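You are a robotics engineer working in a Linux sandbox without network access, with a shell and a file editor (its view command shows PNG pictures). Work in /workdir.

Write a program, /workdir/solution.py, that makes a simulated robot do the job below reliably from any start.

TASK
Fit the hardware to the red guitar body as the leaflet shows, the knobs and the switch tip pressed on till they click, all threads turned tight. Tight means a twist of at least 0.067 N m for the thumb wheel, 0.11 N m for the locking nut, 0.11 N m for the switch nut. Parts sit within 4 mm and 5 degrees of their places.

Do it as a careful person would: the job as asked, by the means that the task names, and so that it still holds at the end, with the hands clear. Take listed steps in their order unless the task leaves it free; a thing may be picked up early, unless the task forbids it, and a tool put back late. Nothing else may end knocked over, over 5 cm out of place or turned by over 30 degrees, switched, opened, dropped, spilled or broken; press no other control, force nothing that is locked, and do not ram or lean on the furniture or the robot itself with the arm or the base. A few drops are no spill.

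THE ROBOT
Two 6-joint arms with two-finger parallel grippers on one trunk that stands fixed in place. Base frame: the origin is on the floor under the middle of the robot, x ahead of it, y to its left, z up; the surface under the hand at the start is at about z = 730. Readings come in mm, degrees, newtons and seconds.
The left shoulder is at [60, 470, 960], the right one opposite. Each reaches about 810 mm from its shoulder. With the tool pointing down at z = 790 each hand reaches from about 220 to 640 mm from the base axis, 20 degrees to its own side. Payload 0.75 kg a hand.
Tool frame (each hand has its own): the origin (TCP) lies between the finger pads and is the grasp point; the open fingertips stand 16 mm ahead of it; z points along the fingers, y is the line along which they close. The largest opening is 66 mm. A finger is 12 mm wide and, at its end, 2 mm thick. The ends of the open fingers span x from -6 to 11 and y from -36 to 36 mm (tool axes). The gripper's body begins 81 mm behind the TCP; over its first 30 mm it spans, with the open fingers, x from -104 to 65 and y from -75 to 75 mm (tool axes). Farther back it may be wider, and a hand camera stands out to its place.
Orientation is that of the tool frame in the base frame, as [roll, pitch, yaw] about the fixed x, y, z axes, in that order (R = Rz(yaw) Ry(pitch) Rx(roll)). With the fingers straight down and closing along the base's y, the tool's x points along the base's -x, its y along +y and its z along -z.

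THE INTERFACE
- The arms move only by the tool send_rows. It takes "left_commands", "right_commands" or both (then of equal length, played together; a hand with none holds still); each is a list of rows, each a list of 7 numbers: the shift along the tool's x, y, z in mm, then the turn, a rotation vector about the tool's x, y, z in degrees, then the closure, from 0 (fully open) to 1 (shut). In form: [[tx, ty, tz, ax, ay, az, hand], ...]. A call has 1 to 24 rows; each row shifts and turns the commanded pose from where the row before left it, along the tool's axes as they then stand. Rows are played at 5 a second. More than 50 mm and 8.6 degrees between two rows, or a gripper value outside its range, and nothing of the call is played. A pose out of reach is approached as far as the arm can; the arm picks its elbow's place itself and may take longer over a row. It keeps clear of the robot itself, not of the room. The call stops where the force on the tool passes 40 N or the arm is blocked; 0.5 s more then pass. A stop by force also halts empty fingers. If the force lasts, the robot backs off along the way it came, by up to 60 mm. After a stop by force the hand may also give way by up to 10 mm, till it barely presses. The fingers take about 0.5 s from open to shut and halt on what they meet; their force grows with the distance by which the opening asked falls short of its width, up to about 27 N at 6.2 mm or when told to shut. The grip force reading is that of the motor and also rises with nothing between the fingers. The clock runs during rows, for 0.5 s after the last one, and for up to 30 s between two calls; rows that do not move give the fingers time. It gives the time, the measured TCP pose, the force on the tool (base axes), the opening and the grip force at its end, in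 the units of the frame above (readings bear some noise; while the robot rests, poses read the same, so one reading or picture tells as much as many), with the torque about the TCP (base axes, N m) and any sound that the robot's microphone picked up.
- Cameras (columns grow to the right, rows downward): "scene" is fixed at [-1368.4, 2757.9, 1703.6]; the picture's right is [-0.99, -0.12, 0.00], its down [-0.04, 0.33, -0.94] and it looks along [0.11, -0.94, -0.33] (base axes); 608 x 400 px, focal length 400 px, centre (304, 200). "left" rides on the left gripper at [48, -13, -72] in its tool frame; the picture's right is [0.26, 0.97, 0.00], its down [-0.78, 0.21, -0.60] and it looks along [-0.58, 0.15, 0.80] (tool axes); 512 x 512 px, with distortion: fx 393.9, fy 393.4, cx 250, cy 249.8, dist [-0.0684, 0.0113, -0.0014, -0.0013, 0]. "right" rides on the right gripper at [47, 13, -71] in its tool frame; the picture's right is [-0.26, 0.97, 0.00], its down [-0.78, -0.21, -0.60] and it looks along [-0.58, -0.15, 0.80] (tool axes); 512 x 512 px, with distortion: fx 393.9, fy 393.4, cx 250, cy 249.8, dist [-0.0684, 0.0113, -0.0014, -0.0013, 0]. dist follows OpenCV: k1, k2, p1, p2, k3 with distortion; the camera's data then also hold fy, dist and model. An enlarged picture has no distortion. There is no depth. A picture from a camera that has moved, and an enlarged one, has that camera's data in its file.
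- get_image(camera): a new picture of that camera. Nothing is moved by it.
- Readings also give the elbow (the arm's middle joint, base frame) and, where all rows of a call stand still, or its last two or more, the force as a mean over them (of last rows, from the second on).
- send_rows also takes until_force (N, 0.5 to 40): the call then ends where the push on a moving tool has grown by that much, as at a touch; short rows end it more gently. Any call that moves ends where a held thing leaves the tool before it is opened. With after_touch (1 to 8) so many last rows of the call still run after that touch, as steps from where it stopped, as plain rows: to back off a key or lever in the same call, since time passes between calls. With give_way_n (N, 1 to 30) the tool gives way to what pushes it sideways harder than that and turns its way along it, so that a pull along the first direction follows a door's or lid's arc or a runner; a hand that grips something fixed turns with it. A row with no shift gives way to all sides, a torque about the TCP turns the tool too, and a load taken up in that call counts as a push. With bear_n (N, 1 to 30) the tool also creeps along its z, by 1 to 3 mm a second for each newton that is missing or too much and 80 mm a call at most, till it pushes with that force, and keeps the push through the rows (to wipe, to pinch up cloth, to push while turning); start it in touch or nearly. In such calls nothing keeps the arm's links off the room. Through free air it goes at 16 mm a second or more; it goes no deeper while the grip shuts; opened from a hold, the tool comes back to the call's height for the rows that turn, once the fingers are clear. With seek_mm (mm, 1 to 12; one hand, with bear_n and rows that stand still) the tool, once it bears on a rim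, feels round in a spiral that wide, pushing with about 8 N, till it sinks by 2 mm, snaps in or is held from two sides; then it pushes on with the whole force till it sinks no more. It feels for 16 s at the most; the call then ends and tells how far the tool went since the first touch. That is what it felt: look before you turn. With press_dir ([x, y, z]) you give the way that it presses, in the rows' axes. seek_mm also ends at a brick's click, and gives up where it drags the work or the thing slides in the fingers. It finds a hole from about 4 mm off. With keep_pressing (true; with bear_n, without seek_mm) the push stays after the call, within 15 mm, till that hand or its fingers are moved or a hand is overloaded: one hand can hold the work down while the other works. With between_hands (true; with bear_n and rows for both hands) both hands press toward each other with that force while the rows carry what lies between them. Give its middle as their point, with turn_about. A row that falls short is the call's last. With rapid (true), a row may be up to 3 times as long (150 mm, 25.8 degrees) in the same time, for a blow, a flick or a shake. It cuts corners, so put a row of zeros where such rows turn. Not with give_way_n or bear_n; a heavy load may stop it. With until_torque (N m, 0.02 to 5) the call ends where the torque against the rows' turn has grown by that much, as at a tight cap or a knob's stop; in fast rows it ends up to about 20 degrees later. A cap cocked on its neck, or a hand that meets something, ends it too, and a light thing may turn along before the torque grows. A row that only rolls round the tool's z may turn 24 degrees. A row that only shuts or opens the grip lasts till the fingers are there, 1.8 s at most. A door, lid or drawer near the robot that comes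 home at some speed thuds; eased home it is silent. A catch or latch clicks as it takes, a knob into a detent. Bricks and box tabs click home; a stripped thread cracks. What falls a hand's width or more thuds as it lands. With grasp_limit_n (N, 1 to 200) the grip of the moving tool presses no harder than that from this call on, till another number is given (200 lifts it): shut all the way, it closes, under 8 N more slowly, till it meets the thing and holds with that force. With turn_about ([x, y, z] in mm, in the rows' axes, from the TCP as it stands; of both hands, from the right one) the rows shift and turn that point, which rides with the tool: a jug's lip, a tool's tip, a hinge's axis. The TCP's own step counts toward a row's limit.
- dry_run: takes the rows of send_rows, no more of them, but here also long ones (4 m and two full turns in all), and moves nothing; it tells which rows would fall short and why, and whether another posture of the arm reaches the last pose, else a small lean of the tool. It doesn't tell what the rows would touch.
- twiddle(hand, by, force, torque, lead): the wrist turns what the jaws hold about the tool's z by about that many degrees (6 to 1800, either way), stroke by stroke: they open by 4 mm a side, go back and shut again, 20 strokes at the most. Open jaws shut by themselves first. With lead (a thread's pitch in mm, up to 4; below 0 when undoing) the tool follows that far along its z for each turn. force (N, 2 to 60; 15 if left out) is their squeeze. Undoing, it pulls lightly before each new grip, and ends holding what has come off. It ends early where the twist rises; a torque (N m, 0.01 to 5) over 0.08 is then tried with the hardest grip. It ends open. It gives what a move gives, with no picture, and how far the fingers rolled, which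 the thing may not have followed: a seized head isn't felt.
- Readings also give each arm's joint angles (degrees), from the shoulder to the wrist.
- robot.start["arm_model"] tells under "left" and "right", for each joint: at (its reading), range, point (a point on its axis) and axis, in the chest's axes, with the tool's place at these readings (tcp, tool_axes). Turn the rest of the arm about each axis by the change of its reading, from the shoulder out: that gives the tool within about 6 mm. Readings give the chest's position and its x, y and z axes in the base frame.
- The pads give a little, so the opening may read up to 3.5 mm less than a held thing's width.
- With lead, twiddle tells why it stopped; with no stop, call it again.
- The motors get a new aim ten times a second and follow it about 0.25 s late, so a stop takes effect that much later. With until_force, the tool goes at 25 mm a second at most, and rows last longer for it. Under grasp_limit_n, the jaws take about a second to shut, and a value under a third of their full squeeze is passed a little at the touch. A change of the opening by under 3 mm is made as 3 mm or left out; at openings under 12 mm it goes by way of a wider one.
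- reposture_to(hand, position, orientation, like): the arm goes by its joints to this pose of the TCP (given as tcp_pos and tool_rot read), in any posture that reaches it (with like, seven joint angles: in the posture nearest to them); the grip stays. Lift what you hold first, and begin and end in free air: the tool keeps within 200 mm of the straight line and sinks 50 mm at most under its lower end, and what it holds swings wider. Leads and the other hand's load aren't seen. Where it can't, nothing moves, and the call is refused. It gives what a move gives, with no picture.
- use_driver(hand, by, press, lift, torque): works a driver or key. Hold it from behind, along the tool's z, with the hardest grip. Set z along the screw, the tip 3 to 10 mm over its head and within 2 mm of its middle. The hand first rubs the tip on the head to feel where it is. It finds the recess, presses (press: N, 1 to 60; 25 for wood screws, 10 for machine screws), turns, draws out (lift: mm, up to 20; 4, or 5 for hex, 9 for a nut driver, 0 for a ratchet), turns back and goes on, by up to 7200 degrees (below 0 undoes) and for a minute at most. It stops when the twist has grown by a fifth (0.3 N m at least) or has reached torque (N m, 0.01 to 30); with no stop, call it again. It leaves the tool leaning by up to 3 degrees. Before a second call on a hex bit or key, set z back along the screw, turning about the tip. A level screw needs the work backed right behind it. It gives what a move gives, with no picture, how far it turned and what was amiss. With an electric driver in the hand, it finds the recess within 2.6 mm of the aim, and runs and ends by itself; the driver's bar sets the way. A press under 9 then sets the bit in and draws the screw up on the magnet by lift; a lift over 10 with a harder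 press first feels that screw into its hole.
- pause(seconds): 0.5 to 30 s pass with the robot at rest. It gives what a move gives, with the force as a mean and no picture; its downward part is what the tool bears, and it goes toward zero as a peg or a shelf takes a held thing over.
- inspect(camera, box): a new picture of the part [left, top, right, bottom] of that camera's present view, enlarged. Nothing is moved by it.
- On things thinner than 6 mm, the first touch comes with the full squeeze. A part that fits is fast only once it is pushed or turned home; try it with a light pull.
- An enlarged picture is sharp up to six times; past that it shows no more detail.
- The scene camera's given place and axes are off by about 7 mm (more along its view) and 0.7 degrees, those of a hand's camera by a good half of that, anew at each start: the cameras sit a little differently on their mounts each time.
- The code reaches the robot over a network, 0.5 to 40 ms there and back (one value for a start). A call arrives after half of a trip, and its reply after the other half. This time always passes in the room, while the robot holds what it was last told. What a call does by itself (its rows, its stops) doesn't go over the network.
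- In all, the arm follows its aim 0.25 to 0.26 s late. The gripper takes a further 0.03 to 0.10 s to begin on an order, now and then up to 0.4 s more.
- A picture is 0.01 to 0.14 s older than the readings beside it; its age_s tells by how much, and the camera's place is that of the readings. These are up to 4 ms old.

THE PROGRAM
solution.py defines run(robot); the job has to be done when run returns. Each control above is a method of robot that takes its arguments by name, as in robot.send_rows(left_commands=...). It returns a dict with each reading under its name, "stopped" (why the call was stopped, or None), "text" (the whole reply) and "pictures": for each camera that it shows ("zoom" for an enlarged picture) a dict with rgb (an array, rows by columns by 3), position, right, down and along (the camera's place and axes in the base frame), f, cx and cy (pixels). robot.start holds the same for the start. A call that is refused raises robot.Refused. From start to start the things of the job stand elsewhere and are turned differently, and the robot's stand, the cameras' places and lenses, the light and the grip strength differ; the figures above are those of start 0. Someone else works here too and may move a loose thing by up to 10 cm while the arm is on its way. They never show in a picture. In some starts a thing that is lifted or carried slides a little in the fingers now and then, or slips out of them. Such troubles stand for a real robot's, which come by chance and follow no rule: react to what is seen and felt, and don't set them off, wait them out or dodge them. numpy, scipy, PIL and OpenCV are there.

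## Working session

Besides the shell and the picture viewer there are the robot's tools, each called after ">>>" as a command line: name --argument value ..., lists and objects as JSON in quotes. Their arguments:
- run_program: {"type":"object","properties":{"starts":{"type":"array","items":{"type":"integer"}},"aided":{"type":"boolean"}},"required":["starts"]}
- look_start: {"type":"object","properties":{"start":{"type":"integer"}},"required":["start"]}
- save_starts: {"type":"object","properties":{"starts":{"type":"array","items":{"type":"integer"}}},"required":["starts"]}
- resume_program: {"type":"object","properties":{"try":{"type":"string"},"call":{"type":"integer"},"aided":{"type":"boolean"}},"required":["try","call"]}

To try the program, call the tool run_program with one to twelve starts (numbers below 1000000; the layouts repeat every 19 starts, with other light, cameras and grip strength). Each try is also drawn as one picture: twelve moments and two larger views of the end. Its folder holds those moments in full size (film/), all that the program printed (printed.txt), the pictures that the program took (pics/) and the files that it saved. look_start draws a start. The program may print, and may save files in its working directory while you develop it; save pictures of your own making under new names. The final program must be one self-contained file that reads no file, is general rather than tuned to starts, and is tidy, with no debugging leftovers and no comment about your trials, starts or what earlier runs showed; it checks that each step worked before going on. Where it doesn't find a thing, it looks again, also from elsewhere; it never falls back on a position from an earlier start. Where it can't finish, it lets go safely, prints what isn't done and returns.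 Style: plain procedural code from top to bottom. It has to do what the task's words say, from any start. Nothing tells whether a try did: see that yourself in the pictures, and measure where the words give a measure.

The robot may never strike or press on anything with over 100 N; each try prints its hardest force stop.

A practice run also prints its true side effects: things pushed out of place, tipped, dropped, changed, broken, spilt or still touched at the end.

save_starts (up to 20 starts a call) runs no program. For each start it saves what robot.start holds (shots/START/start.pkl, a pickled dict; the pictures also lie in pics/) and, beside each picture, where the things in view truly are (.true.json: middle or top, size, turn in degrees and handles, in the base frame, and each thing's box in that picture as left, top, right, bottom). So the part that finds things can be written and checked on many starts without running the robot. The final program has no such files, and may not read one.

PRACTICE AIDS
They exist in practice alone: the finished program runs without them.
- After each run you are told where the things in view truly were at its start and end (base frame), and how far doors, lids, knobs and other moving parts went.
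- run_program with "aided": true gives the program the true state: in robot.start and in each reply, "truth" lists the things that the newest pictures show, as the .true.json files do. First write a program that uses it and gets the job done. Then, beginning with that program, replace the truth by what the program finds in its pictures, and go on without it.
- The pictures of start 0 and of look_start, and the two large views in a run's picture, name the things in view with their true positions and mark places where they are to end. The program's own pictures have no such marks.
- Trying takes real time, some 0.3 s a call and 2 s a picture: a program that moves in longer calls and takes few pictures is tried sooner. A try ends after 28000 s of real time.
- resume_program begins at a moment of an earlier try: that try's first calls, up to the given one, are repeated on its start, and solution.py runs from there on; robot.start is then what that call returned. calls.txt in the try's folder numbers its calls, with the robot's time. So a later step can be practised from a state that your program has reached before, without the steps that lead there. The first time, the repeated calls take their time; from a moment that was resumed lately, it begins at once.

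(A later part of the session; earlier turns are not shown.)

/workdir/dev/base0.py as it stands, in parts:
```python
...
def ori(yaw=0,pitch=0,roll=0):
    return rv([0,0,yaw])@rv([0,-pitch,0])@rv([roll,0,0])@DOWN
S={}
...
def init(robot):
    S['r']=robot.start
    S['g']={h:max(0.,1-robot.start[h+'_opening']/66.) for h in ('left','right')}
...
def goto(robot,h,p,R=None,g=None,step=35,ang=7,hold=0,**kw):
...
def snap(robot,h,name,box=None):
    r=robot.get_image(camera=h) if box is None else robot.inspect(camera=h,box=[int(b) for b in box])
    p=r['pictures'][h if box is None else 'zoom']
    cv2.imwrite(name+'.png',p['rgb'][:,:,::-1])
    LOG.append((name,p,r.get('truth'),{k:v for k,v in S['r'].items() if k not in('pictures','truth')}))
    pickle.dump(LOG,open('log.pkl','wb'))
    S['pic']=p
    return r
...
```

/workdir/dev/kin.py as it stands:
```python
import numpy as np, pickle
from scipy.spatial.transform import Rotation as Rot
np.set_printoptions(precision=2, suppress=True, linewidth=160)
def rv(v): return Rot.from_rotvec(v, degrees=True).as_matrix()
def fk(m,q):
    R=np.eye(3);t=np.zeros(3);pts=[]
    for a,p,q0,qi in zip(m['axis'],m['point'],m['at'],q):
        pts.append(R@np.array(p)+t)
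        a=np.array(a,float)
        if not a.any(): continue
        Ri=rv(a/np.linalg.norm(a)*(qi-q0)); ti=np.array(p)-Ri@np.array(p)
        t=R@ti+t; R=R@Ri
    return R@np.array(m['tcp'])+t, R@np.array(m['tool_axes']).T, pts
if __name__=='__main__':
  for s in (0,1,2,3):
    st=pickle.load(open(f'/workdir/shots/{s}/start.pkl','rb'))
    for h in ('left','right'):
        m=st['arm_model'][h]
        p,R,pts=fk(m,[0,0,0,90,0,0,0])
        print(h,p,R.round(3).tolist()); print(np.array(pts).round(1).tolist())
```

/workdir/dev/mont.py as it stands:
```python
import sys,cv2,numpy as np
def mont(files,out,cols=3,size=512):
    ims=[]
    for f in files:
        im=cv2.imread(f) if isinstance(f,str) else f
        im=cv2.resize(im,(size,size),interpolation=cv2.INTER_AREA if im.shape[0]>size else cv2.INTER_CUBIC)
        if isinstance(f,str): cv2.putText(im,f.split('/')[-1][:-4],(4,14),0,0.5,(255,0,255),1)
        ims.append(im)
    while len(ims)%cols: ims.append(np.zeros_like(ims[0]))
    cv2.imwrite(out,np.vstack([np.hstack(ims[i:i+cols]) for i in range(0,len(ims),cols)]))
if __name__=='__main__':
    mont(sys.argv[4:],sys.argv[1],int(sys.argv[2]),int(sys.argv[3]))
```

View /workdir/pics/m1.png

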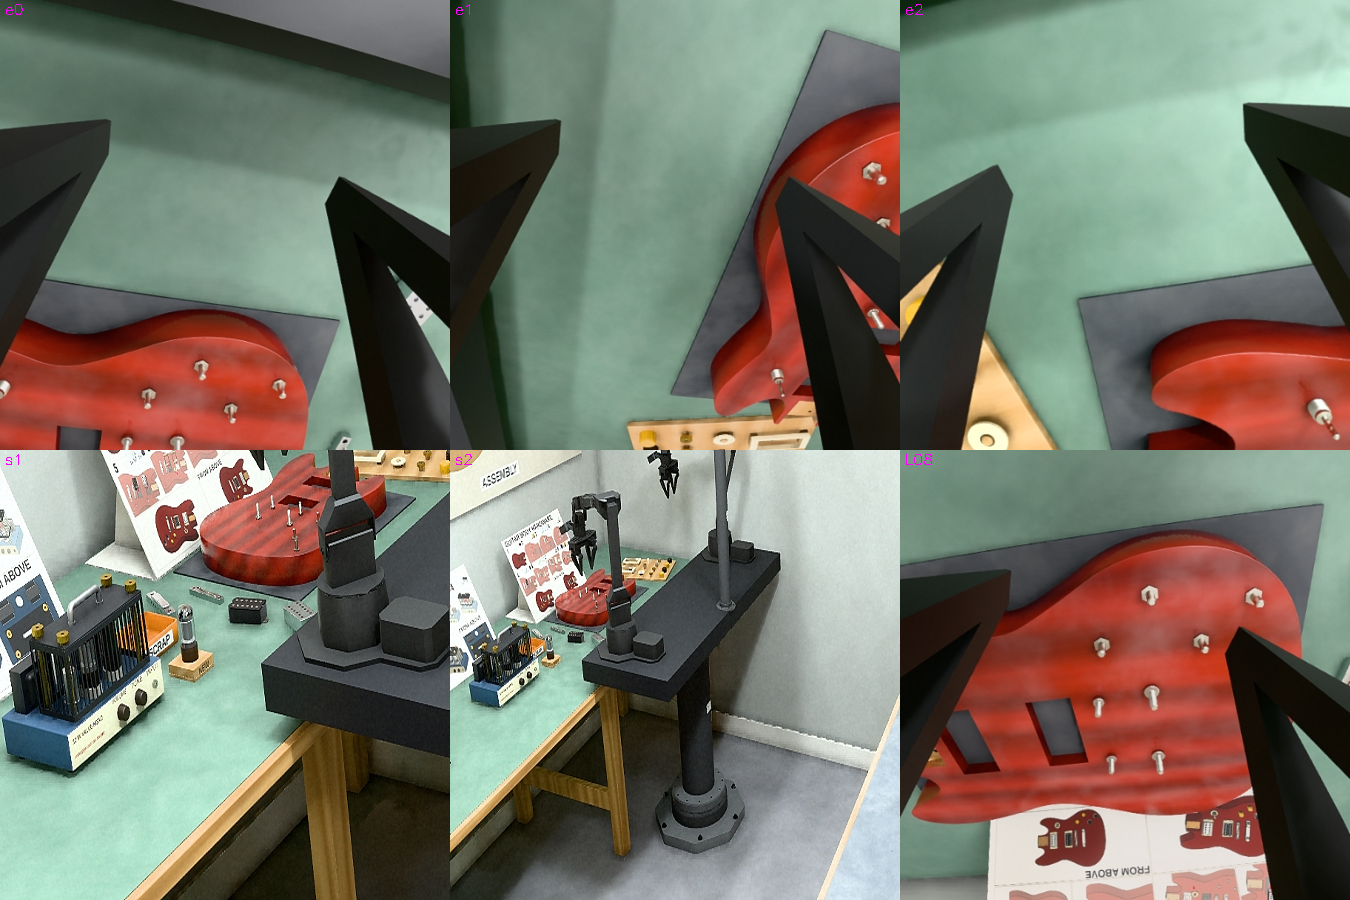

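View /workdir/pics/m2.png

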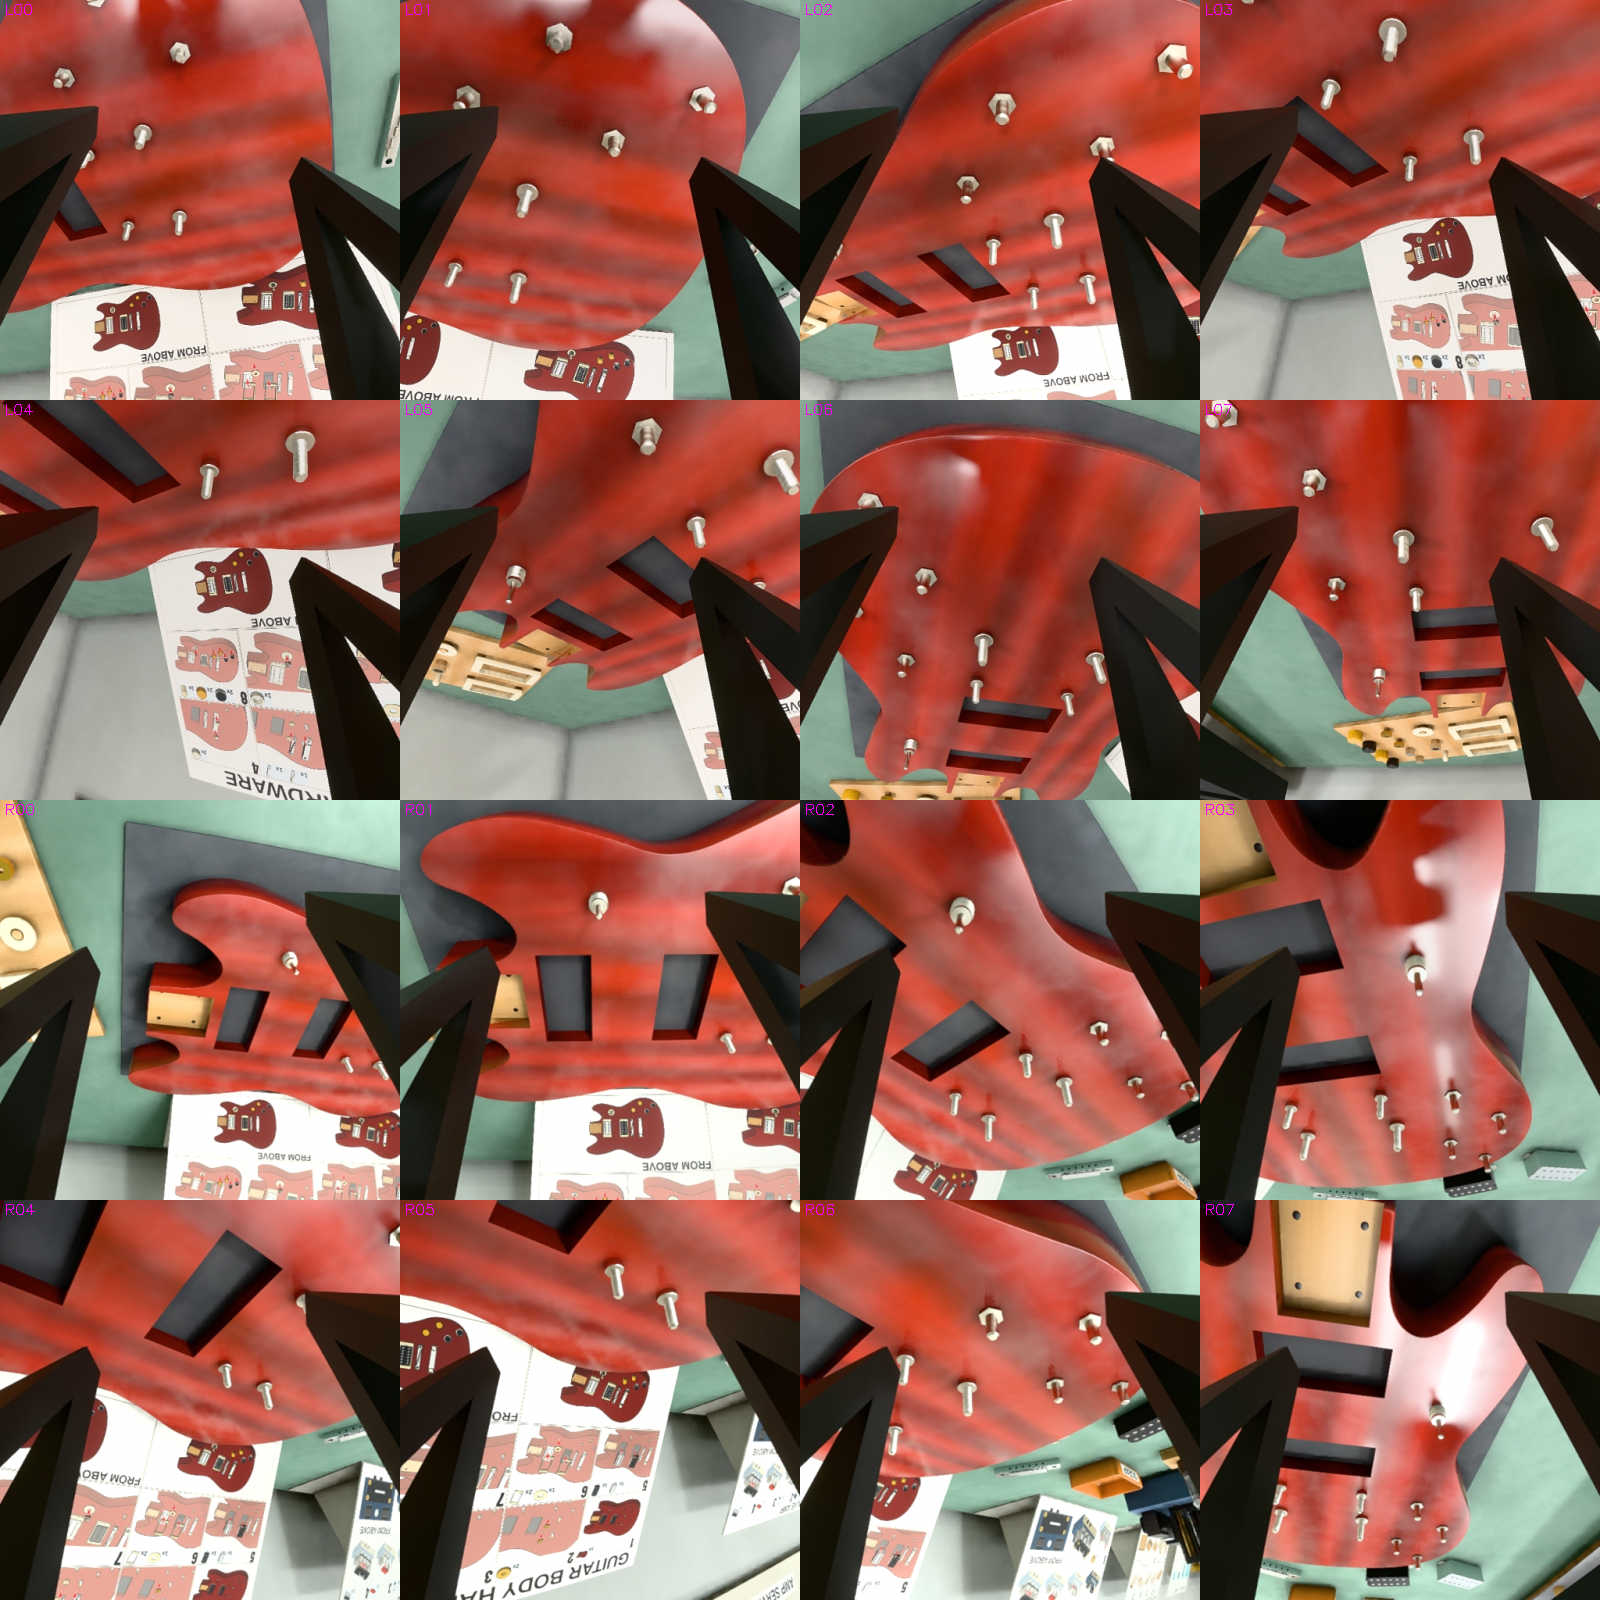

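```bash
cd /workdir; cat > dev/vis0.py <<'EOF'
import numpy as np, cv2, pickle
from scipy.spatial.transform import Rotation as Rot
np.set_printoptions(precision=2, suppress=True, linewidth=200)
def rv(v): return Rot.from_rotvec(v, degrees=True).as_matrix()
def torv(R): return Rot.from_matrix(R).as_rotvec(degrees=True)
def RPY(r): return Rot.from_euler('xyz', r, degrees=True).as_matrix()
def T(R,t):
    M=np.eye(4);M[:3,:3]=R;M[:3,3]=t;return M
inv=np.linalg.inv
def camT(p):
    R=np.array([p['right'],p['down'],p['along']],float).T
    U,_,V=np.linalg.svd(R)
    return T(U@V,p['position'])
def project(p,C,X):
    Y=(np.asarray(X,float)-C[:3,3])@C[:3,:3]
    z=np.maximum(Y[...,2],1e-3)
    x,y=Y[...,0]/z,Y[...,1]/z
    if 'dist' in p:
        k1,k2,p1,p2,k3=p['dist']; r2=np.minimum(x*x+y*y,2.); k=1+r2*(k1+r2*(k2+r2*k3))
        x,y=x*k+2*p1*x*y+p2*(r2+2*x*x),y*k+p1*(r2+2*y*y)+2*p2*x*y
    return np.stack([p['cx']+p['f']*x,p['cy']+p.get('fy',p['f'])*y],-1)
def rays(p,C,uv):
    uv=np.asarray(uv,float).reshape(-1,1,2)
    K=np.array([[p['f'],0,p['cx']],[0,p.get('fy',p['f']),p['cy']],[0,0,1]])
    n=cv2.undistortPoints(uv,K,np.array(p.get('dist',[0,0,0,0,0]),float)).reshape(-1,2)
    return np.c_[n,np.ones(len(n))]@C[:3,:3].T
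def back(p,C,uv,z):
    d=rays(p,C,uv); return C[:3,3]+d*((z-C[2,3])/d[:,2])[:,None]
def rect(p,C,x0,x1,y0,y1,z,s):
    xs=np.arange(x0,x1,1/s);ys=np.arange(y0,y1,1/s)
    X,Y=np.meshgrid(xs,ys,indexing='ij')
    uv=project(p,C,np.stack([X,Y,np.full_like(X,z)],-1)).astype(np.float32)
    return cv2.remap(p['rgb'],uv[...,0],uv[...,1],cv2.INTER_LINEAR)
EOF
cat > dev/t1.py <<'EOF'
from vis0 import *
L={n:(p,tr,r) for n,p,tr,r in pickle.load(open('/workdir/runs/006_start1/log.pkl','rb'))}
out=[]
for n in ('L08','R00'):
    p=L[n][0];C=camT(p)
    im=rect(p,C,370,770,-280,220,778,1.6).copy()
    for x in range(400,770,50): cv2.line(im,(0,int((x-370)*1.6)),(800,int((x-370)*1.6)),(255,255,0),1);cv2.putText(im,str(x),(2,int((x-370)*1.6)),0,.4,(255,255,0))
    for y in range(-250,220,50): cv2.line(im,(int((y+280)*1.6),0),(int((y+280)*1.6),640),(255,255,0),1);cv2.putText(im,str(y),(int((y+280)*1.6),12),0,.4,(255,255,0))
    out.append(im)
cv2.imwrite('/workdir/pics/m1.png',np.hstack(out)[:,:,::-1])
p=L['e0'][0];C=camT(p);print(back(p,C,[[250,10],[510,85],[385,365],[60,320]],730))
p=L['e2'][0];C=camT(p);print(back(p,C,[[205,340],[500,300]],734))
EOF
cd dev; python3 t1.py
```

```text
[[143.95  16.86 730.  ]
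 [136.29 226.66 730.  ]
 [393.19 208.95 730.  ]
 [402.03 -79.13 730.  ]]
[[ 390.62 -271.51  734.  ]
 [ 400.85  -76.37  734.  ]]
```

View /workdir/pics/m1.png

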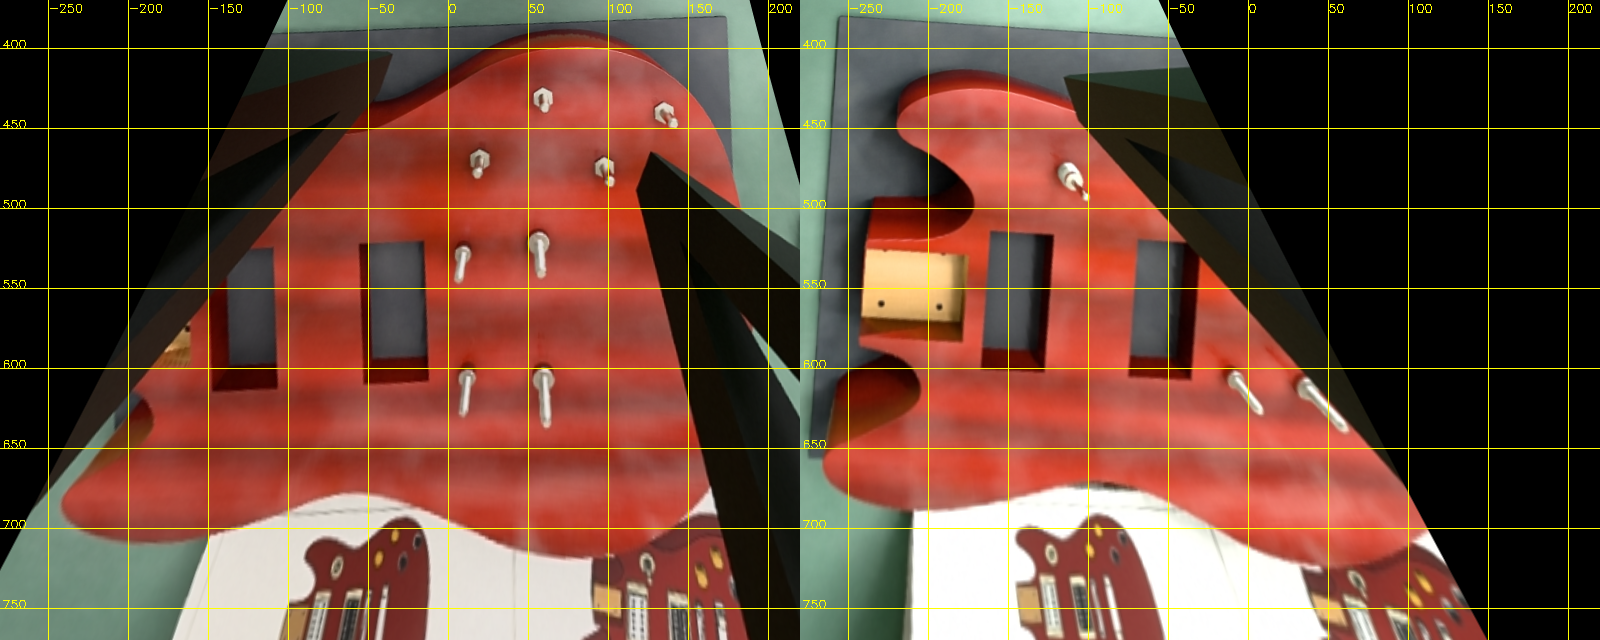

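```bash
cd /workdir; cat dev/base0.py > solution.py; cat >> solution.py <<'EOF'
def blobs(p):
    im=p['rgb'].astype(np.float32)
    g=cv2.GaussianBlur(im[...,1],(0,0),3)-cv2.GaussianBlur(im[...,1],(0,0),15)
    red=cv2.blur(((im[...,0]>1.5*im[...,1])&(im[...,0]>60)).astype(np.float32),(61,61))
    m=((g>25)&(red>0.6)).astype(np.uint8)
    m=cv2.dilate(m,np.ones((15,15)))
    n,l,st,c=cv2.connectedComponentsWithStats(m)
    o=np.argsort(-st[1:,4])+1
    return [(st[i,0]+st[i,2]/2,st[i,1]+st[i,3]/2) for i in o[:3]]
def run(robot):
    init(robot)
    k=0
    for h,p,o in [('left',[420,60,860],ori(-40,10)),('left',[520,60,860],ori(-50,20)),('left',[560,40,860],ori(-45,35)),('right',[450,-130,870],ori(60,0)),('right',[430,-160,840],ori(60,25))]:
        if h=='right': goto(robot,'left',[350,300,1000],ori(0,0))
        goto(robot,h,p,o,hold=3)
        snap(robot,h,'V%02d'%k); pic=S['pic']
        for j,u in enumerate(blobs(pic)):
            u=np.clip(u,43,468)
            snap(robot,h,'V%02d_%d'%(k,j),[u[0]-43,u[1]-43,u[0]+43,u[1]+43])
        k+=1
EOF
```

```text
(no output)
```

>>> run_program --starts '[1]'

```text
start 1: the program ran to its end; ended at 16 s after 27 calls; force stops 0; side effects: none; picture: runs/007_start1/film.png
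truly, at the start (base frame, mm): open-coil pickup middle [457.0, 289.0, 742.0], turned -76.0 degrees; pickup ring middle [597.0, -354.0, 749.0], turned -75.0 degrees; covered pickup middle [340.0, 271.0, 742.0], turned -114.0 degrees; pickup ring middle [624.0, -450.0, 749.0], turned -75.0 degrees; tailpiece middle [652.0, 321.0, 737.0], turned -116.0 degrees; switch washer middle [505.0, -358.0, 748.0], turned -75.0 degrees; thumb wheel middle [443.0, -361.0, 749.0], turned -75.0 degrees; locking nut middle [473.0, -469.0, 746.0], turned -75.0 degrees; thumb wheel middle [458.0, -415.0, 749.0], turned -75.0 degrees; locking nut middle [488.0, -523.0, 746.0], turned -75.0 degrees; volume knob middle [386.0, -377.0, 747.0], turned -75.0 degrees; volume knob middle [415.0, -485.0, 747.0], turned -75.0 degrees; tone knob middle [401.0, -431.0, 747.0], turned -75.0 degrees; tone knob middle [430.0, -539.0, 747.0], turned -75.0 degrees; switch nut middle [524.0, -426.0, 751.0], turned -75.0 degrees; switch tip middle [541.0, -488.0, 749.0], turned -75.0 degrees
truly, at the end (base frame, mm): open-coil pickup middle [457.0, 289.0, 742.0], turned -76.0 degrees; covered pickup middle [340.0, 271.0, 742.0], turned -114.0 degrees; tailpiece middle [652.0, 321.0, 737.0], turned -116.0 degrees; guitar body middle [557.0, -30.0, 770.0], turned -90.0 degrees; valve middle [453.0, 475.0, 779.0], turned -90.0 degrees; parts board middle [524.0, -426.0, 740.0], turned -75.0 degrees; valve holder middle [453.0, 475.0, 739.0], turned -90.0 degrees; thumb nut middle [514.0, 602.0, 895.0], turned -90.0 degrees; scrap tray middle [583.0, 460.0, 746.0], turned -90.0 degrees; burnt valve middle [486.0, 644.0, 833.0], turned -90.0 degrees; valve damper middle [486.0, 673.0, 873.0], turned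 -90.0 degrees; leaflet middle [826.0, 29.0, 863.0], turned -90.0 degrees; valve cage middle [486.0, 690.0, 855.0], turned -90.0 degrees
goto [420.  60. 860.] err [ 0.6  1.9 -6.3] [0.58 0.69 0.4 ] left p [420.6, 61.9, 853.7] [180.0, 9.1, 140.4] F [7.2, -7.8, -1.6] M [0.2, 0.1, -0.02] o 66.0 0.1 stop None t 2.4 {}
goto [520.  60. 860.] err [-4.5 -1.1  8.8] [-0.84 -0.09 -0.07] left p [515.5, 58.9, 868.8] [-179.5, 20.7, 130.1] F [-8.6, 7.6, 1.8] M [0.15, 0.05, -0.01] o 66.0 0.1 stop None t 4.3 {}
goto [560.  40. 860.] err [ 1.  -4.2  4.5] [-0.03 -0.26 -0.58] left p [561.0, 35.8, 864.5] [179.8, 35.2, 134.3] F [-0.9, 1.8, 1.7] M [0.07, 0.19, -0.03] o 66.0 0.0 stop None t 6.3 {}
goto [ 350.  300. 1000.] err [ 3.4 -0.9 -7.2] [-0.5 -0.3 -0. ] left p [353.4, 299.1, 992.8] [-179.5, 0.3, -180.0] F [5.9, -3.8, 0.7] M [-0.04, -0.16, -0.02] o 66.0 0.0 stop None t 9.3 {}
goto [ 450. -130.  870.] err [-0.8 -1.  -0.1] [-0.26  0.15 -0.2 ] right p [449.2, -131.0, 869.9] [180.0, -0.3, -120.2] F [-8.7, -7.6, 0.0] M [0.09, -0.15, -0.03] o 66.0 0.0 stop None t 12.5 {}
goto [ 350.  300. 1000.] err [-2.6  2.2 -4.2] [0.2 0.6 0.1] left p [347.4, 302.2, 995.8] [179.8, -0.6, -179.9] F [1.4, -0.3, -3.9] M [-0.14, -0.18, 0.02] o 66.0 0.1 stop None t 13.5 {}
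goto [ 430. -160.  840.] err [ 0.6  1.3 -8. ] [-0.47  0.79  0.31] right p [430.6, -158.7, 832.0] [179.5, 24.2, -119.9] F [6.6, 4.8, -3.0] M [0.01, 0.15, 0.01] o 66.0 0.0 stop None t 15.4 {}
```

```bash
cd /workdir/runs/007_start1; python3 ../../dev/mont.py ../../pics/m1.png 5 320 V0?_?.png
```

```text
(no output)
```

View /workdir/pics/m1.png

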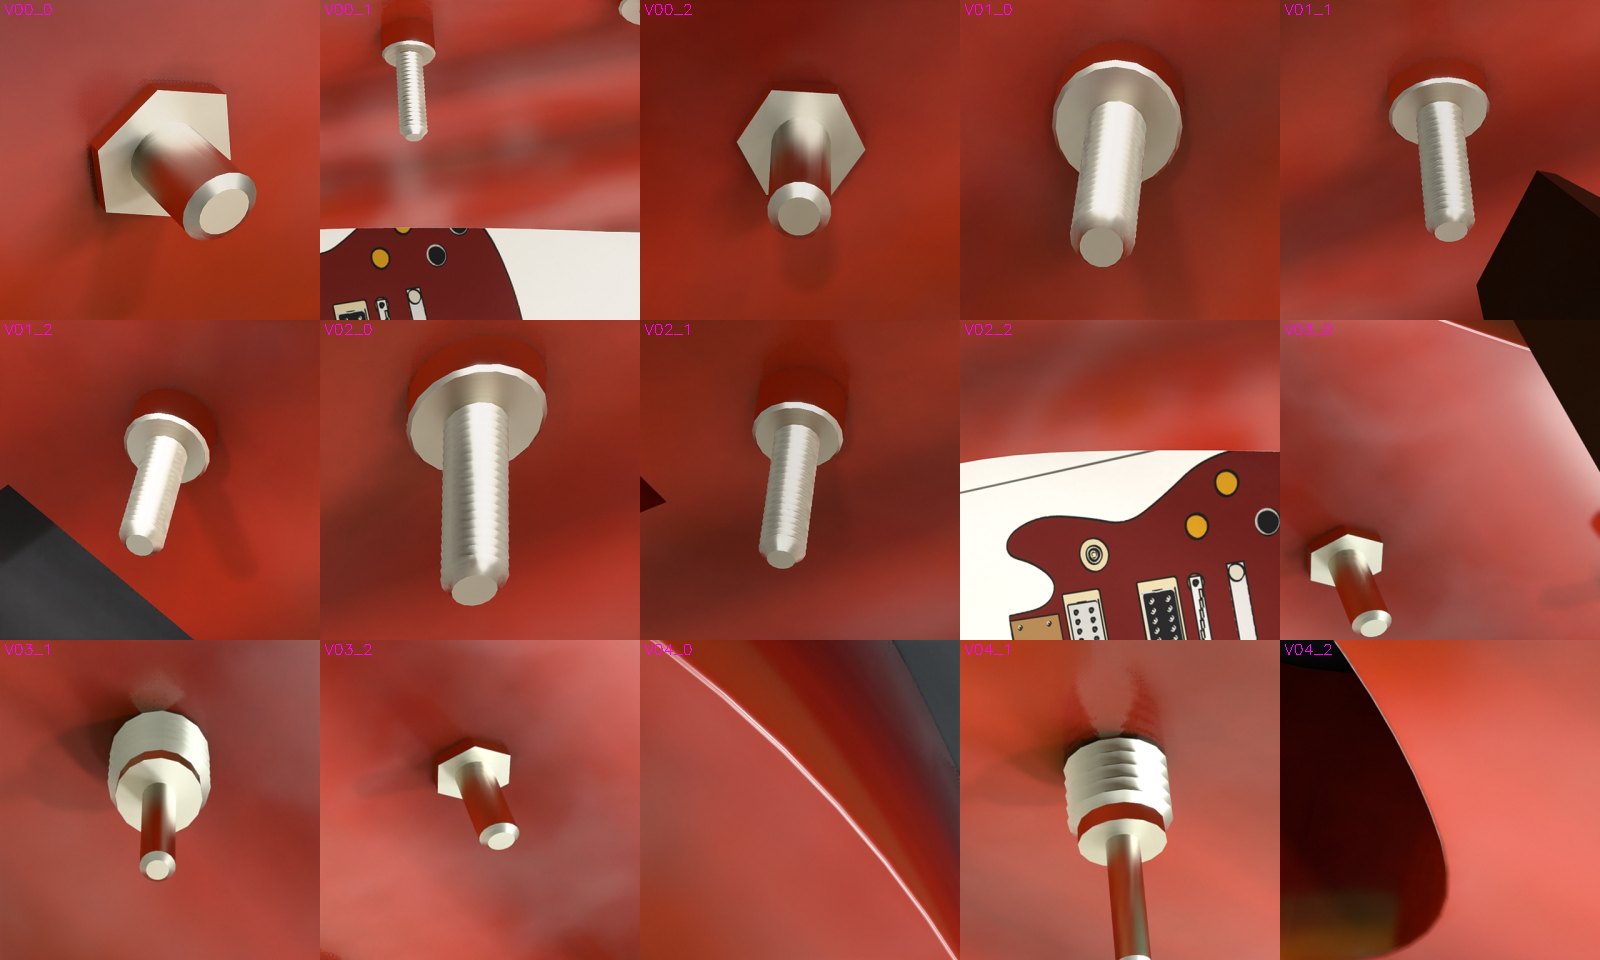

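```bash
cd /workdir; cat >> dev/vis0.py <<'EOF'

# ---- edges: array N x 10: point, tangent, outward, channel
def edge(P,Tg,Out,ch):
    P=np.asarray(P,float).reshape(-1,3)
    return np.c_[P,np.broadcast_to(Tg,P.shape),np.broadcast_to(Out,P.shape),np.full(len(P),ch)]
def circle(c,r,ch,n=24,sign=1):
    a=(np.arange(n)+.5)*2*np.pi/n; o=np.c_[np.cos(a),np.sin(a),0*a]
    return edge(np.asarray(c,float)+r*o,np.c_[-o[:,1],o[:,0],0*a],sign*o,ch)
def line(a,b,out,ch,n):
    a,b=np.asarray(a,float),np.asarray(b,float); t=(np.arange(n)+.5)/n
    return edge(a+t[:,None]*(b-a),(b-a)/np.linalg.norm(b-a),out,ch)
def poly(V,ch,n,sign=1):
    V=np.asarray(V,float); E=[]
    for i,(a,b) in enumerate(zip(V,np.roll(V,-1,0))):
        d=(b-a)/np.linalg.norm(b-a)
        E.append(line(a,b,sign*np.array([d[1],-d[0],0]),ch,n if np.isscalar(n) else n[i]))
    return np.vstack(E)
def flanks(c,r,z0,z1,eye,ch,n):
    d=np.asarray(eye[:2])-c[:2]; L=np.linalg.norm(d); a0=np.arctan2(d[1],d[0]); w=np.arccos(min(r/L,1.))
    E=[]
    for a in (a0-w,a0+w):
        o=np.array([np.cos(a),np.sin(a),0]); b=np.array([c[0],c[1],0])+r*o
        E.append(line(b+[0,0,z0],b+[0,0,z1],o,ch,n))
    return np.vstack(E)
def hidden(P,eye,c,r,z0,z1,ahead=False):
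    # does the ray from the eye through P meet the upright cylinder?
    d=P-eye; dz=np.minimum(d[:,2],-1e-6)
    t0=(z1-eye[2])/dz; t1=(z0-eye[2])/dz
    if not ahead: t1=np.minimum(t1,0.999)
    o=eye[:2]-np.asarray(c[:2]); t=np.clip(-(d[:,:2]@o)/np.maximum((d[:,:2]**2).sum(1),1e-9),t0,np.maximum(t0,t1))
    return (t1>=t0)&(np.linalg.norm(o+t[:,None]*d[:,:2],axis=1)<r)
def normals(p,C,E):
    u=project(p,C,E[:,:3]); t=project(p,C,E[:,:3]+.1*E[:,3:6])-u; o=project(p,C,E[:,:3]+.1*E[:,6:9])-u
    n=np.c_[t[:,1],-t[:,0]]; n/=np.linalg.norm(n,axis=1)[:,None]+1e-12
    return u,n*np.where((n*o).sum(1)<0,-1,1)[:,None]
def search(chs,u,n,ch,rng,mask=None,minc=4.):
    s=np.arange(-rng-1,rng+1.01,.5)
    xy=(u[:,None,:]+s[None,:,None]*n[:,None,:]).astype(np.float32)
    prof=np.zeros(xy.shape[:2],np.float32)
    for k in np.unique(ch).astype(int):
        i=ch==k; prof[i]=cv2.remap(chs[k],xy[i,:,0],xy[i,:,1],cv2.INTER_LINEAR,borderMode=cv2.BORDER_REPLICATE)
    g=prof[:,:-2]-prof[:,2:]; s=s[1:-1]
    pk=(g[:,1:-1]>=g[:,:-2])&(g[:,1:-1]>g[:,2:])
    sc=np.where(pk,g[:,1:-1]*np.exp(-.5*(s[1:-1]/rng)**2),-1)
    j=sc.argmax(1)+1; i=np.arange(len(u)); a,b,c=g[i,j-1],g[i,j],g[i,j+1]
    d=s[j]+.5*np.clip(.5*(a-c)/np.minimum(a-2*b+c,-1e-6),-1,1)
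    v=u+d[:,None]*n
    ok=(sc[i,j-1]>0)&(b>minc)&(v>3).all(1)&(v<508).all(1)
    if mask is not None:
        vi=np.clip(v,0,511).astype(int); ok&=mask[vi[:,1],vi[:,0]]==0
    return d,ok,b
def channels(p):
    im=cv2.GaussianBlur(p['rgb'].astype(np.float32),(0,0),.8)
    R,G,B=im[...,0],im[...,1],im[...,2]
    return [(G+B)/2, R, R-(G+B)/2]
def fingermask(p):
    im=cv2.GaussianBlur(p['rgb'],(0,0),1.5)
    m=(im.max(2)<52).astype(np.uint8)
    m=cv2.morphologyEx(m,cv2.MORPH_OPEN,np.ones((5,5)))
    n,l,st,_=cv2.connectedComponentsWithStats(m)
    keep=[i for i in range(1,n) if st[i,4]>6000]
    return cv2.dilate(np.isin(l,keep).astype(np.uint8),np.ones((9,9)))
def inview(p,C,E,mask=None,m=4):
    Y=(E[:,:3]-C[:3,3])@C[:3,:3]
    u=project(p,C,E[:,:3]); ok=(Y[:,2]>20)&(np.abs(Y[:,:2]).max(1)<Y[:,2])&(u>m).all(1)&(u<511-m).all(1)
    if mask is not None:
        ui=np.clip(u,0,511).astype(int); ok&=mask[ui[:,1],ui[:,0]]==0
    return ok
def draw(p,C,E,ok=None,s=2,im=None):
    if im is None: im=cv2.resize(p['rgb'][:,:,::-1],None,fx=s,fy=s,interpolation=cv2.INTER_CUBIC)
    u=(project(p,C,E[:,:3])+.5)*s-.5
    for i,q in enumerate(u):
        if np.abs(q).max()<5000: cv2.circle(im,(int(q[0]*16),int(q[1]*16)),16,(0,255,0) if ok is None or ok[i] else (255,0,0),-1,cv2.LINE_AA,4)
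    return im
EOF
cat > dev/gba.py <<'EOF'
from vis0 import *
from scipy.optimize import least_squares
from mont import mont
G0=dict(px=37,sx=41,sy=47,c1=-44,c2=-138,cw=20.5,cl=43.5,p0x=-95,p0y=12,p1x=-133,p1y=51,p2x=-89,p2y=90,p3x=-122,p3y=129,wx=-78,wy=-102,
 pfr=5,pfz=4,pr=2.2,ph=20,sfr=6.5,sfz=4,sr=3,sh=25,hr=6.9,hz=2.5,ha=0,kr=3,kh=15,br=6,bh=8,dr=5,dz=10,tr=2,th=27)
def gmodel(g,eye,keep=None):
    E=[];K=[]
    def add(e,k): E.append(e);K.append(k)
    for y in (g['c1'],g['c2']):
        e=poly([[-g['cl'],y-g['cw'],0],[g['cl'],y-g['cw'],0],[g['cl'],y+g['cw'],0],[-g['cl'],y+g['cw'],0]],1,[20,10,20,10],-1); add(e,np.ones(len(e),bool))
    for x,y,fr,fz,r,h in [(s*g['px'],0,g['pfr'],g['pfz'],g['pr'],g['ph']) for s in (-1,1)]+[(s*g['sx'],g['sy'],g['sfr'],g['sfz'],g['sr'],g['sh']) for s in (-1,1)]:
        c=np.array([x,y,0.])
        e=circle([x,y,fz],fr,0); add(e,~hidden(e[:,:3],eye,c,r+.6,fz,h+1))
        e=flanks(c,r,fz,h,eye,0,10); add(e,~hidden(e[:,:3],eye,c,fr+.8,fz-.1,fz,True))
        e=circle([x,y,h+1],r-1,0,12); d=(c-eye)[:2]; add(e,(e[:,6:8]@d>.8*np.linalg.norm(d))&(np.linalg.norm(d)>.9*(eye[2]-h)))
        e=circle([x,y,h],r,0,16); add(e,(e[:,6:8]@d>.2*np.linalg.norm(d))&(np.linalg.norm(d)<.8*(eye[2]-h))&~hidden(e[:,:3],eye,c,fr+.8,fz-.1,fz,True))
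    for i in range(4):
        x,y=g['p%dx'%i],g['p%dy'%i]; c=np.array([x,y,0.]); a=np.radians(g['ha']+60*np.arange(6))
        e=poly(np.c_[x+g['hr']*np.cos(a),y+g['hr']*np.sin(a),np.full(6,g['hz'])],0,4); add(e,~hidden(e[:,:3],eye,c,g['kr']+.6,g['hz'],g['kh']+1))
        e=circle([x,y,g['kh']],g['kr'],0,16); add(e,~hidden(e[:,:3],eye,c,g['hr']+.3,g['hz']-.1,g['hz'],True))
    x,y=g['wx'],g['wy']; c=np.array([x,y,0.]); d=(c-eye)[:2]
    e=flanks(c,g['br'],1,g['bh']-1,eye,0,4); add(e,np.ones(len(e),bool))
    e=circle([x,y,g['dz']],g['dr'],0); add(e,~hidden(e[:,:3],eye,c,2.6,g['dz'],g['th']+1)&~hidden(e[:,:3],eye,c,g['br']+.3,0,g['bh'],True))
    e=circle([x,y,g['th']],g['tr'],0,12); add(e,~hidden(e[:,:3],eye,c,g['br']+.3,0,g['dz'],True))
    E=np.vstack(E);K=np.concatenate(K)
    return E,K
def nudge(C,x): return C@T(rv(x[:3]),x[3:6])
def coarse(p,C,chs,mask,g,R=45):
    best=(-1e9,)
    gr=[]
    for c in chs:
        b=cv2.GaussianBlur(c,(0,0),2.); gx,gy=cv2.Sobel(b,-1,1,0)/8,cv2.Sobel(b,-1,0,1)/8
        m=np.hypot(gx,gy)+4; gr.append([np.pad(q/m*(mask==0),2*R+2) for q in (gx,gy)])
    for a in (-6,-4,-2,0,2,4,6):
      for dz in (-8,0,8):
        C1=nudge(C,[0,0,a,0,0,dz]); E,K=gmodel(g,C1[:3,3]); E=E[K&inview(p,C1,E,None,-R)]
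        u,n=normals(p,C1,E); S=np.zeros((2*R+1,2*R+1))
        for q,nn,k in zip(np.round(u).astype(int),n,E[:,9].astype(int)):
            sl=(slice(q[1]+R+2,q[1]+3*R+3),slice(q[0]+R+2,q[0]+3*R+3))
            S-=gr[k][0][sl]*nn[0]+gr[k][1][sl]*nn[1]
        j=np.unravel_index(S.argmax(),S.shape)
        if S[j]>best[0]: best=(S[j],nudge(C1,[np.degrees((j[0]-R)/p['f']),-np.degrees((j[1]-R)/p['f']),0,0,0,0]))
    return best[1]
def measure(p,C,chs,mask,g,rng):
    E,K=gmodel(g,C[:3,3]); idx=np.where(K&inview(p,C,E,mask))[0]
    u,n=normals(p,C,E[idx]); d,ok,b=search(chs,u,n,E[idx,9],rng,mask)
    return idx[ok],(u+d[:,None]*n)[ok],n[ok]
def refine(p,C,chs,mask,g,rngs=(10,7,5,3,2)):
    for rng in rngs:
        idx,v,n=measure(p,C,chs,mask,g,rng); P=gmodel(g,C[:3,3])[0][idx,:3]
        r=least_squares(lambda x:np.r_[((project(p,nudge(C,x),P)-v)*n).sum(1),x[:3]*.2,x[3:]*.05],np.zeros(6),loss='cauchy',f_scale=rng/4)
        C=nudge(C,r.x)
    return C
if __name__=='__main__':
    L=[(n,p,r) for f in ('006_start1','007_start1') for n,p,tr,r in pickle.load(open('/workdir/runs/%s/log.pkl'%f,'rb')) if n[0] in 'LRV' and '_' not in n]
    WG=T(np.eye(3),[557,3,778]); g=dict(G0); D=[]
    for n,p,r in L:
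        chs,mask=channels(p),fingermask(p); C=inv(WG)@camT(p)
        C=refine(p,coarse(p,C,chs,mask,g),chs,mask,g); D.append([n,p,r,chs,mask,C])
    keys=[k for k in g if k not in ('px','bh')]
    for rng in (8,6,4,3,2,2):
        M=[measure(p,C,chs,mask,g,rng) for n,p,r,chs,mask,C in D]
        for it in range(3):
            rows=[];res=[]
            for k,((n,p,r,chs,mask,C),(idx,v,nn)) in enumerate(zip(D,M)):
                f=lambda gg,CC:((project(p,CC,gmodel(gg,C[:3,3])[0][idx,:3])-v)*nn).sum(1)
                r0=f(g,C); J=np.zeros((len(idx),len(keys)+6*len(D)))
                for j,key in enumerate(keys): J[:,j]=(f({**g,key:g[key]+.01},C)-r0)/.01
                for j in range(6): J[:,len(keys)+6*k+j]=(f(g,nudge(C,np.eye(6)[j]*.01))-r0)/.01
                w=1/np.sqrt(1+(r0/(rng/4))**2); rows.append(J*w[:,None]);res.append(r0*w)
            J=np.vstack(rows);r0=np.concatenate(res); x=-np.linalg.solve(J.T@J+.01*np.eye(J.shape[1]),J.T@r0)
            for j,key in enumerate(keys): g[key]+=x[j]
            for k,d in enumerate(D): d[5]=nudge(d[5],x[len(keys)+6*k:][:6])
        print(rng,len(r0),np.sqrt((r0**2).mean()))
    print({k:round(float(v),2) for k,v in g.items()})
    ims=[]
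    for (n,p,r,chs,mask,C),rr in zip(D,res):
        Cr=inv(WG)@camT(p)
        print(n,len(rr),'rms %.2f'%np.sqrt((rr**2).mean()),'dpos',C[:3,3]-Cr[:3,3],'drot',torv(C[:3,:3]@Cr[:3,:3].T))
        E,K=gmodel(g,C[:3,3]); ims.append(draw(p,C,E[K&inview(p,C,E,mask)],s=1))
    mont(ims,'/workdir/pics/m1.png',6,330)
    pickle.dump((g,[(d[0],d[1],d[2],d[5]) for d in D]),open('gba.pkl','wb'))
EOF
cd dev; time python3 gba.py
```

```text
8 5859 0.5708582198447925
6 6018 0.42346695977263704
4 5986 0.30126458445918153
3 5895 0.2374186960463847
2 5855 0.19539437727611653
2 5866 0.19567187033030456
{'px': 37.0, 'sx': 41.03, 'sy': 46.01, 'c1': -43.98, 'c2': -135.92, 'cw': 19.87, 'cl': 42.89, 'p0x': -92.04, 'p0y': 11.98, 'p1x': -128.05, 'p1y': 51.96, 'p2x': -84.08, 'p2y': 88.03, 'p3x': -116.11, 'p3y': 126.04, 'wx': -79.64, 'wy': -106.75, 'pfr': 5.02, 'pfz': 4.42, 'pr': 2.54, 'ph': 19.97, 'sfr': 6.47, 'sfz': 3.39, 'sr': 3.01, 'sh': 22.99, 'hr': 6.61, 'hz': 1.98, 'ha': -0.02, 'kr': 2.92, 'kh': 14.86, 'br': 3.97, 'bh': 8.0, 'dr': 4.05, 'dz': 18.26, 'tr': 3.24, 'th': 28.17}
L00 199 rms 0.22 dpos [ 0.92 -3.14 -1.42] drot [ 0.79  0.38 -2.04]
L01 201 rms 0.22 dpos [ 0.56 -2.13 -2.17] drot [ 0.42  0.41 -2.07]
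L02 385 rms 0.18 dpos [ 0.81 -2.61 -2.19] drot [ 0.98  0.08 -2.06]
L03 204 rms 0.18 dpos [ 0.89 -2.98 -1.76] drot [ 1.28 -0.19 -1.98]
L04 129 rms 0.13 dpos [ 0.53 -2.6  -2.19] drot [ 1.59 -0.57 -1.79]
L05 207 rms 0.18 dpos [ 0.86 -3.14 -2.27] drot [ 1.17 -0.39 -2.01]
L06 352 rms 0.19 dpos [ 0.42 -3.89 -1.51] drot [ 0.94  0.03 -2.09]
L07 295 rms 0.18 dpos [ 0.11 -4.16 -1.69] drot [ 0.88 -0.44 -2.08]
L08 360 rms 0.21 dpos [ 0.79 -2.92 -2.44] drot [ 0.62  0.32 -2.  ]
R00 163 rms 0.18 dpos [ 4.97 -5.61 -5.11] drot [ 0.88 -0.3   3.96]
R01 177 rms 0.16 dpos [ 5.   -5.78 -4.02] drot [ 0.77 -0.24  3.88]
R02 330 rms 0.18 dpos [ 6.44 -0.29 -4.23] drot [ 0.91 -0.21  4.  ]
R03 332 rms 0.21 dpos [ 4.    2.55 -4.93] drot [ 0.99 -0.18  4.  ]
R04 177 rms 0.18 dpos [ 7.14 -1.64 -1.8 ] drot [-0.06 -1.21  3.69]
R05 96 rms 0.16 dpos [ 7.62 -1.63 -0.04] drot [-0.72 -1.96  3.13]
R06 256 rms 0.21 dpos [ 6.79  0.31 -1.44] drot [ 0.27 -1.28  3.69]
R07 313 rms 0.23 dpos [ 2.08  4.22 -4.39] drot [ 0.83 -0.35  4.  ]
R08 300 rms 0.19 dpos [ 4.64 -7.8  -3.63] drot [ 0.9  -0.05  4.06]
V00 391 rms 0.18 dpos [ 0.87 -2.54 -2.48] drot [ 0.98  0.07 -2.08]
V01 223 rms 0.18 dpos [ 0.8  -2.95 -1.95] drot [ 1.25 -0.27 -2.01]
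V02 126 rms 0.15 dpos [ 0.36 -2.54 -2.07] drot [ 1.57 -0.57 -1.83]
V03 336 rms 0.20 dpos [ 6.03 -0.7  -4.75] drot [ 0.97 -0.21  3.99]
V04 314 rms 0.26 dpos [ 6.39  0.22 -1.94] drot [-0.12 -1.89  3.26]
real	0m52.212s
user	0m53.599s
sys	0m0.514s
```

```bash
cd /workdir/dev; cat > t2.py <<'EOF'
from vis0 import *
from scipy.optimize import least_squares
from kin import fk
g,D=pickle.load(open('gba.pkl','rb'))
st=pickle.load(open('/workdir/shots/1/start.pkl','rb'))
WG=T(np.eye(3),[557,3,778])
for h in ('left','right'):
    m=st['arm_model'][h]
    dd=[d for d in D if (d[0][0]=='L' or d[0] in('V00','V01','V02'))==(h=='left')]
    data=[]
    for n,p,r,C in dd:
        Tr=T(RPY(r[h+'_tool_rot']),r[h+'_tcp_pos']); Cr=camT(p); X=inv(Tr)@Cr
        q=np.array(r[h+'_joint angles']); pf,Rf,_=fk(m,q)
        if n in('L00','L01','R00','R01','L05','R05'): print(n,'mount',X[:3,3],torv(X[:3,:3]),'fk-read',pf+[0,0,960]-Tr[:3,3],torv(Rf@Tr[:3,:3].T))
        data.append((n,q,Cr,C,X))
    def model(x,q,Cr,X):
        dq=np.array([x[0],x[1],0,x[2],x[3],x[4],x[5]])
        p0,R0,pts=fk(m,q)
        # gravity levers
        rad=lambda a,b:np.hypot(*(np.array(a)-[60,470 if h=='left' else -470,0])[:2])-np.hypot(*(np.array(b)-[60,470 if h=='left' else -470,0])[:2])
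        dq[1]+=x[12]*rad(pts[5],pts[1])/500; dq[3]+=x[13]*rad(pts[5],pts[3])/300; dq[5]+=x[14]*rad(p0,pts[5])/200
        p1,R1,_=fk(m,q+dq)
        A=T(R1,p1+[0,0,960])@inv(T(R0,p0+[0,0,960]))
        return A@Cr@T(rv(x[6:9]),x[9:12])
    def res(x,prior=True):
        o=[]
        for n,q,Cr,C,X in data:
            M=inv(WG)@model(x,q,Cr,X)
            o.append(np.r_[M[:3,3]-C[:3,3],torv(M[:3,:3]@C[:3,:3].T)*3])
        return np.r_[np.ravel(o),x*.03] if prior else np.array(o)
    for free in (12,15):
        r=least_squares(lambda y:res(np.r_[y,np.zeros(15-free)]),np.zeros(free)); x=np.r_[r.x,np.zeros(15-free)]
        print(h,x); e=res(x,False)/[1,1,1,3,3,3]; print(e.std(0))
    print(e)
EOF
python3 t2.py
```

```text
L00 mount [ 48.74 -12.67 -73.17] [-31.06 -24.05  72.47] fk-read [-0.64 -0.44 -0.55] [ 0.    0.09 -0.05]
L01 mount [ 48.51 -12.51 -73.32] [-31.09 -23.95  72.42] fk-read [0.1  0.05 0.34] [-0.03  0.03  0.05]
L05 mount [ 48.48 -12.69 -73.52] [-31.06 -24.05  72.46] fk-read [-0.26 -0.17  0.31] [-0.02 -0.03 -0.06]
left [ 0.32  0.75 -0.78 -0.4   0.27  2.41  0.48 -2.3   3.39  2.28  1.68  0.07  0.    0.    0.  ]
[0.29 0.3  0.4  0.04 0.08 0.03]
left [ 0.33  1.31  0.67 -0.42  0.3   2.61  0.48 -2.43  3.54  2.4   1.94 -0.2  -0.47 -1.51 -0.28]
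[0.26 0.23 0.25 0.08 0.06 0.03]
[[ 0.24  0.45 -0.48 -0.03 -0.06  0.03]
 [ 0.17  0.25 -0.16  0.09  0.01 -0.02]
 [ 0.05 -0.14 -0.11  0.08  0.07 -0.07]
 [-0.09 -0.03 -0.17 -0.06 -0.06 -0.02]
 [-0.29 -0.2   0.05 -0.14  0.09 -0.03]
 [-0.54  0.07  0.32 -0.05  0.01 -0.02]
 [ 0.53 -0.09 -0.27  0.06 -0.07 -0.02]
 [-0.15  0.37  0.09 -0.03 -0.11  0.05]
 [ 0.12  0.31  0.48  0.02 -0.   -0.02]
 [ 0.04 -0.23  0.22  0.08  0.06 -0.05]
 [-0.   -0.03 -0.02 -0.04  0.01 -0.01]
 [-0.13 -0.23 -0.06 -0.12  0.09  0.01]]
R00 mount [ 48.66  12.04 -72.49] [-25.61 -33.36 100.85] fk-read [ 0.34 -0.31 -0.24] [-0.01 -0.01 -0.12]
R01 mount [ 48.7   11.99 -72.16] [-25.59 -33.34 100.76] fk-read [ 0.21 -0.57 -0.35] [-0.05  0.05 -0.03]
R05 mount [ 48.88  12.7  -73.01] [-25.53 -33.35 100.81] fk-read [-0.34  0.65 -0.11] [-0.06  0.04  0.05]
right [-0.24 -0.71  1.16  0.52 -1.    2.87 -0.19  4.43 -5.71 -6.24  2.18  7.34  0.    0.    0.  ]
[0.38 0.34 0.26 0.07 0.08 0.06]
right [-0.24 -0.53  0.49  0.51 -1.06  2.09 -0.19  3.97 -5.08 -5.6   2.16  7.21 -0.18  0.74  0.22]
[0.28 0.28 0.32 0.08 0.07 0.06]
[[-0.62  0.18 -0.47  0.02 -0.01  0.01]
 [ 0.1  -0.25 -0.08  0.12 -0.04  0.14]
 [-0.2  -0.11 -0.    0.04  0.02 -0.03]
 [ 0.29  0.14  0.48 -0.    0.1  -0.06]
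 [ 0.11  0.09 -0.11 -0.07 -0.03  0.  ]
 [ 0.38  0.1   0.41 -0.19  0.03  0.01]
 [ 0.4  -0.07 -0.36 -0.08 -0.04 -0.07]
 [ 0.13  0.17  0.06  0.05  0.16 -0.03]
 [-0.07  0.74 -0.37 -0.1  -0.09  0.01]
 [-0.12  0.12  0.23  0.03  0.06 -0.04]
 [-0.14 -0.38  0.43 -0.08 -0.06 -0.1 ]]
```

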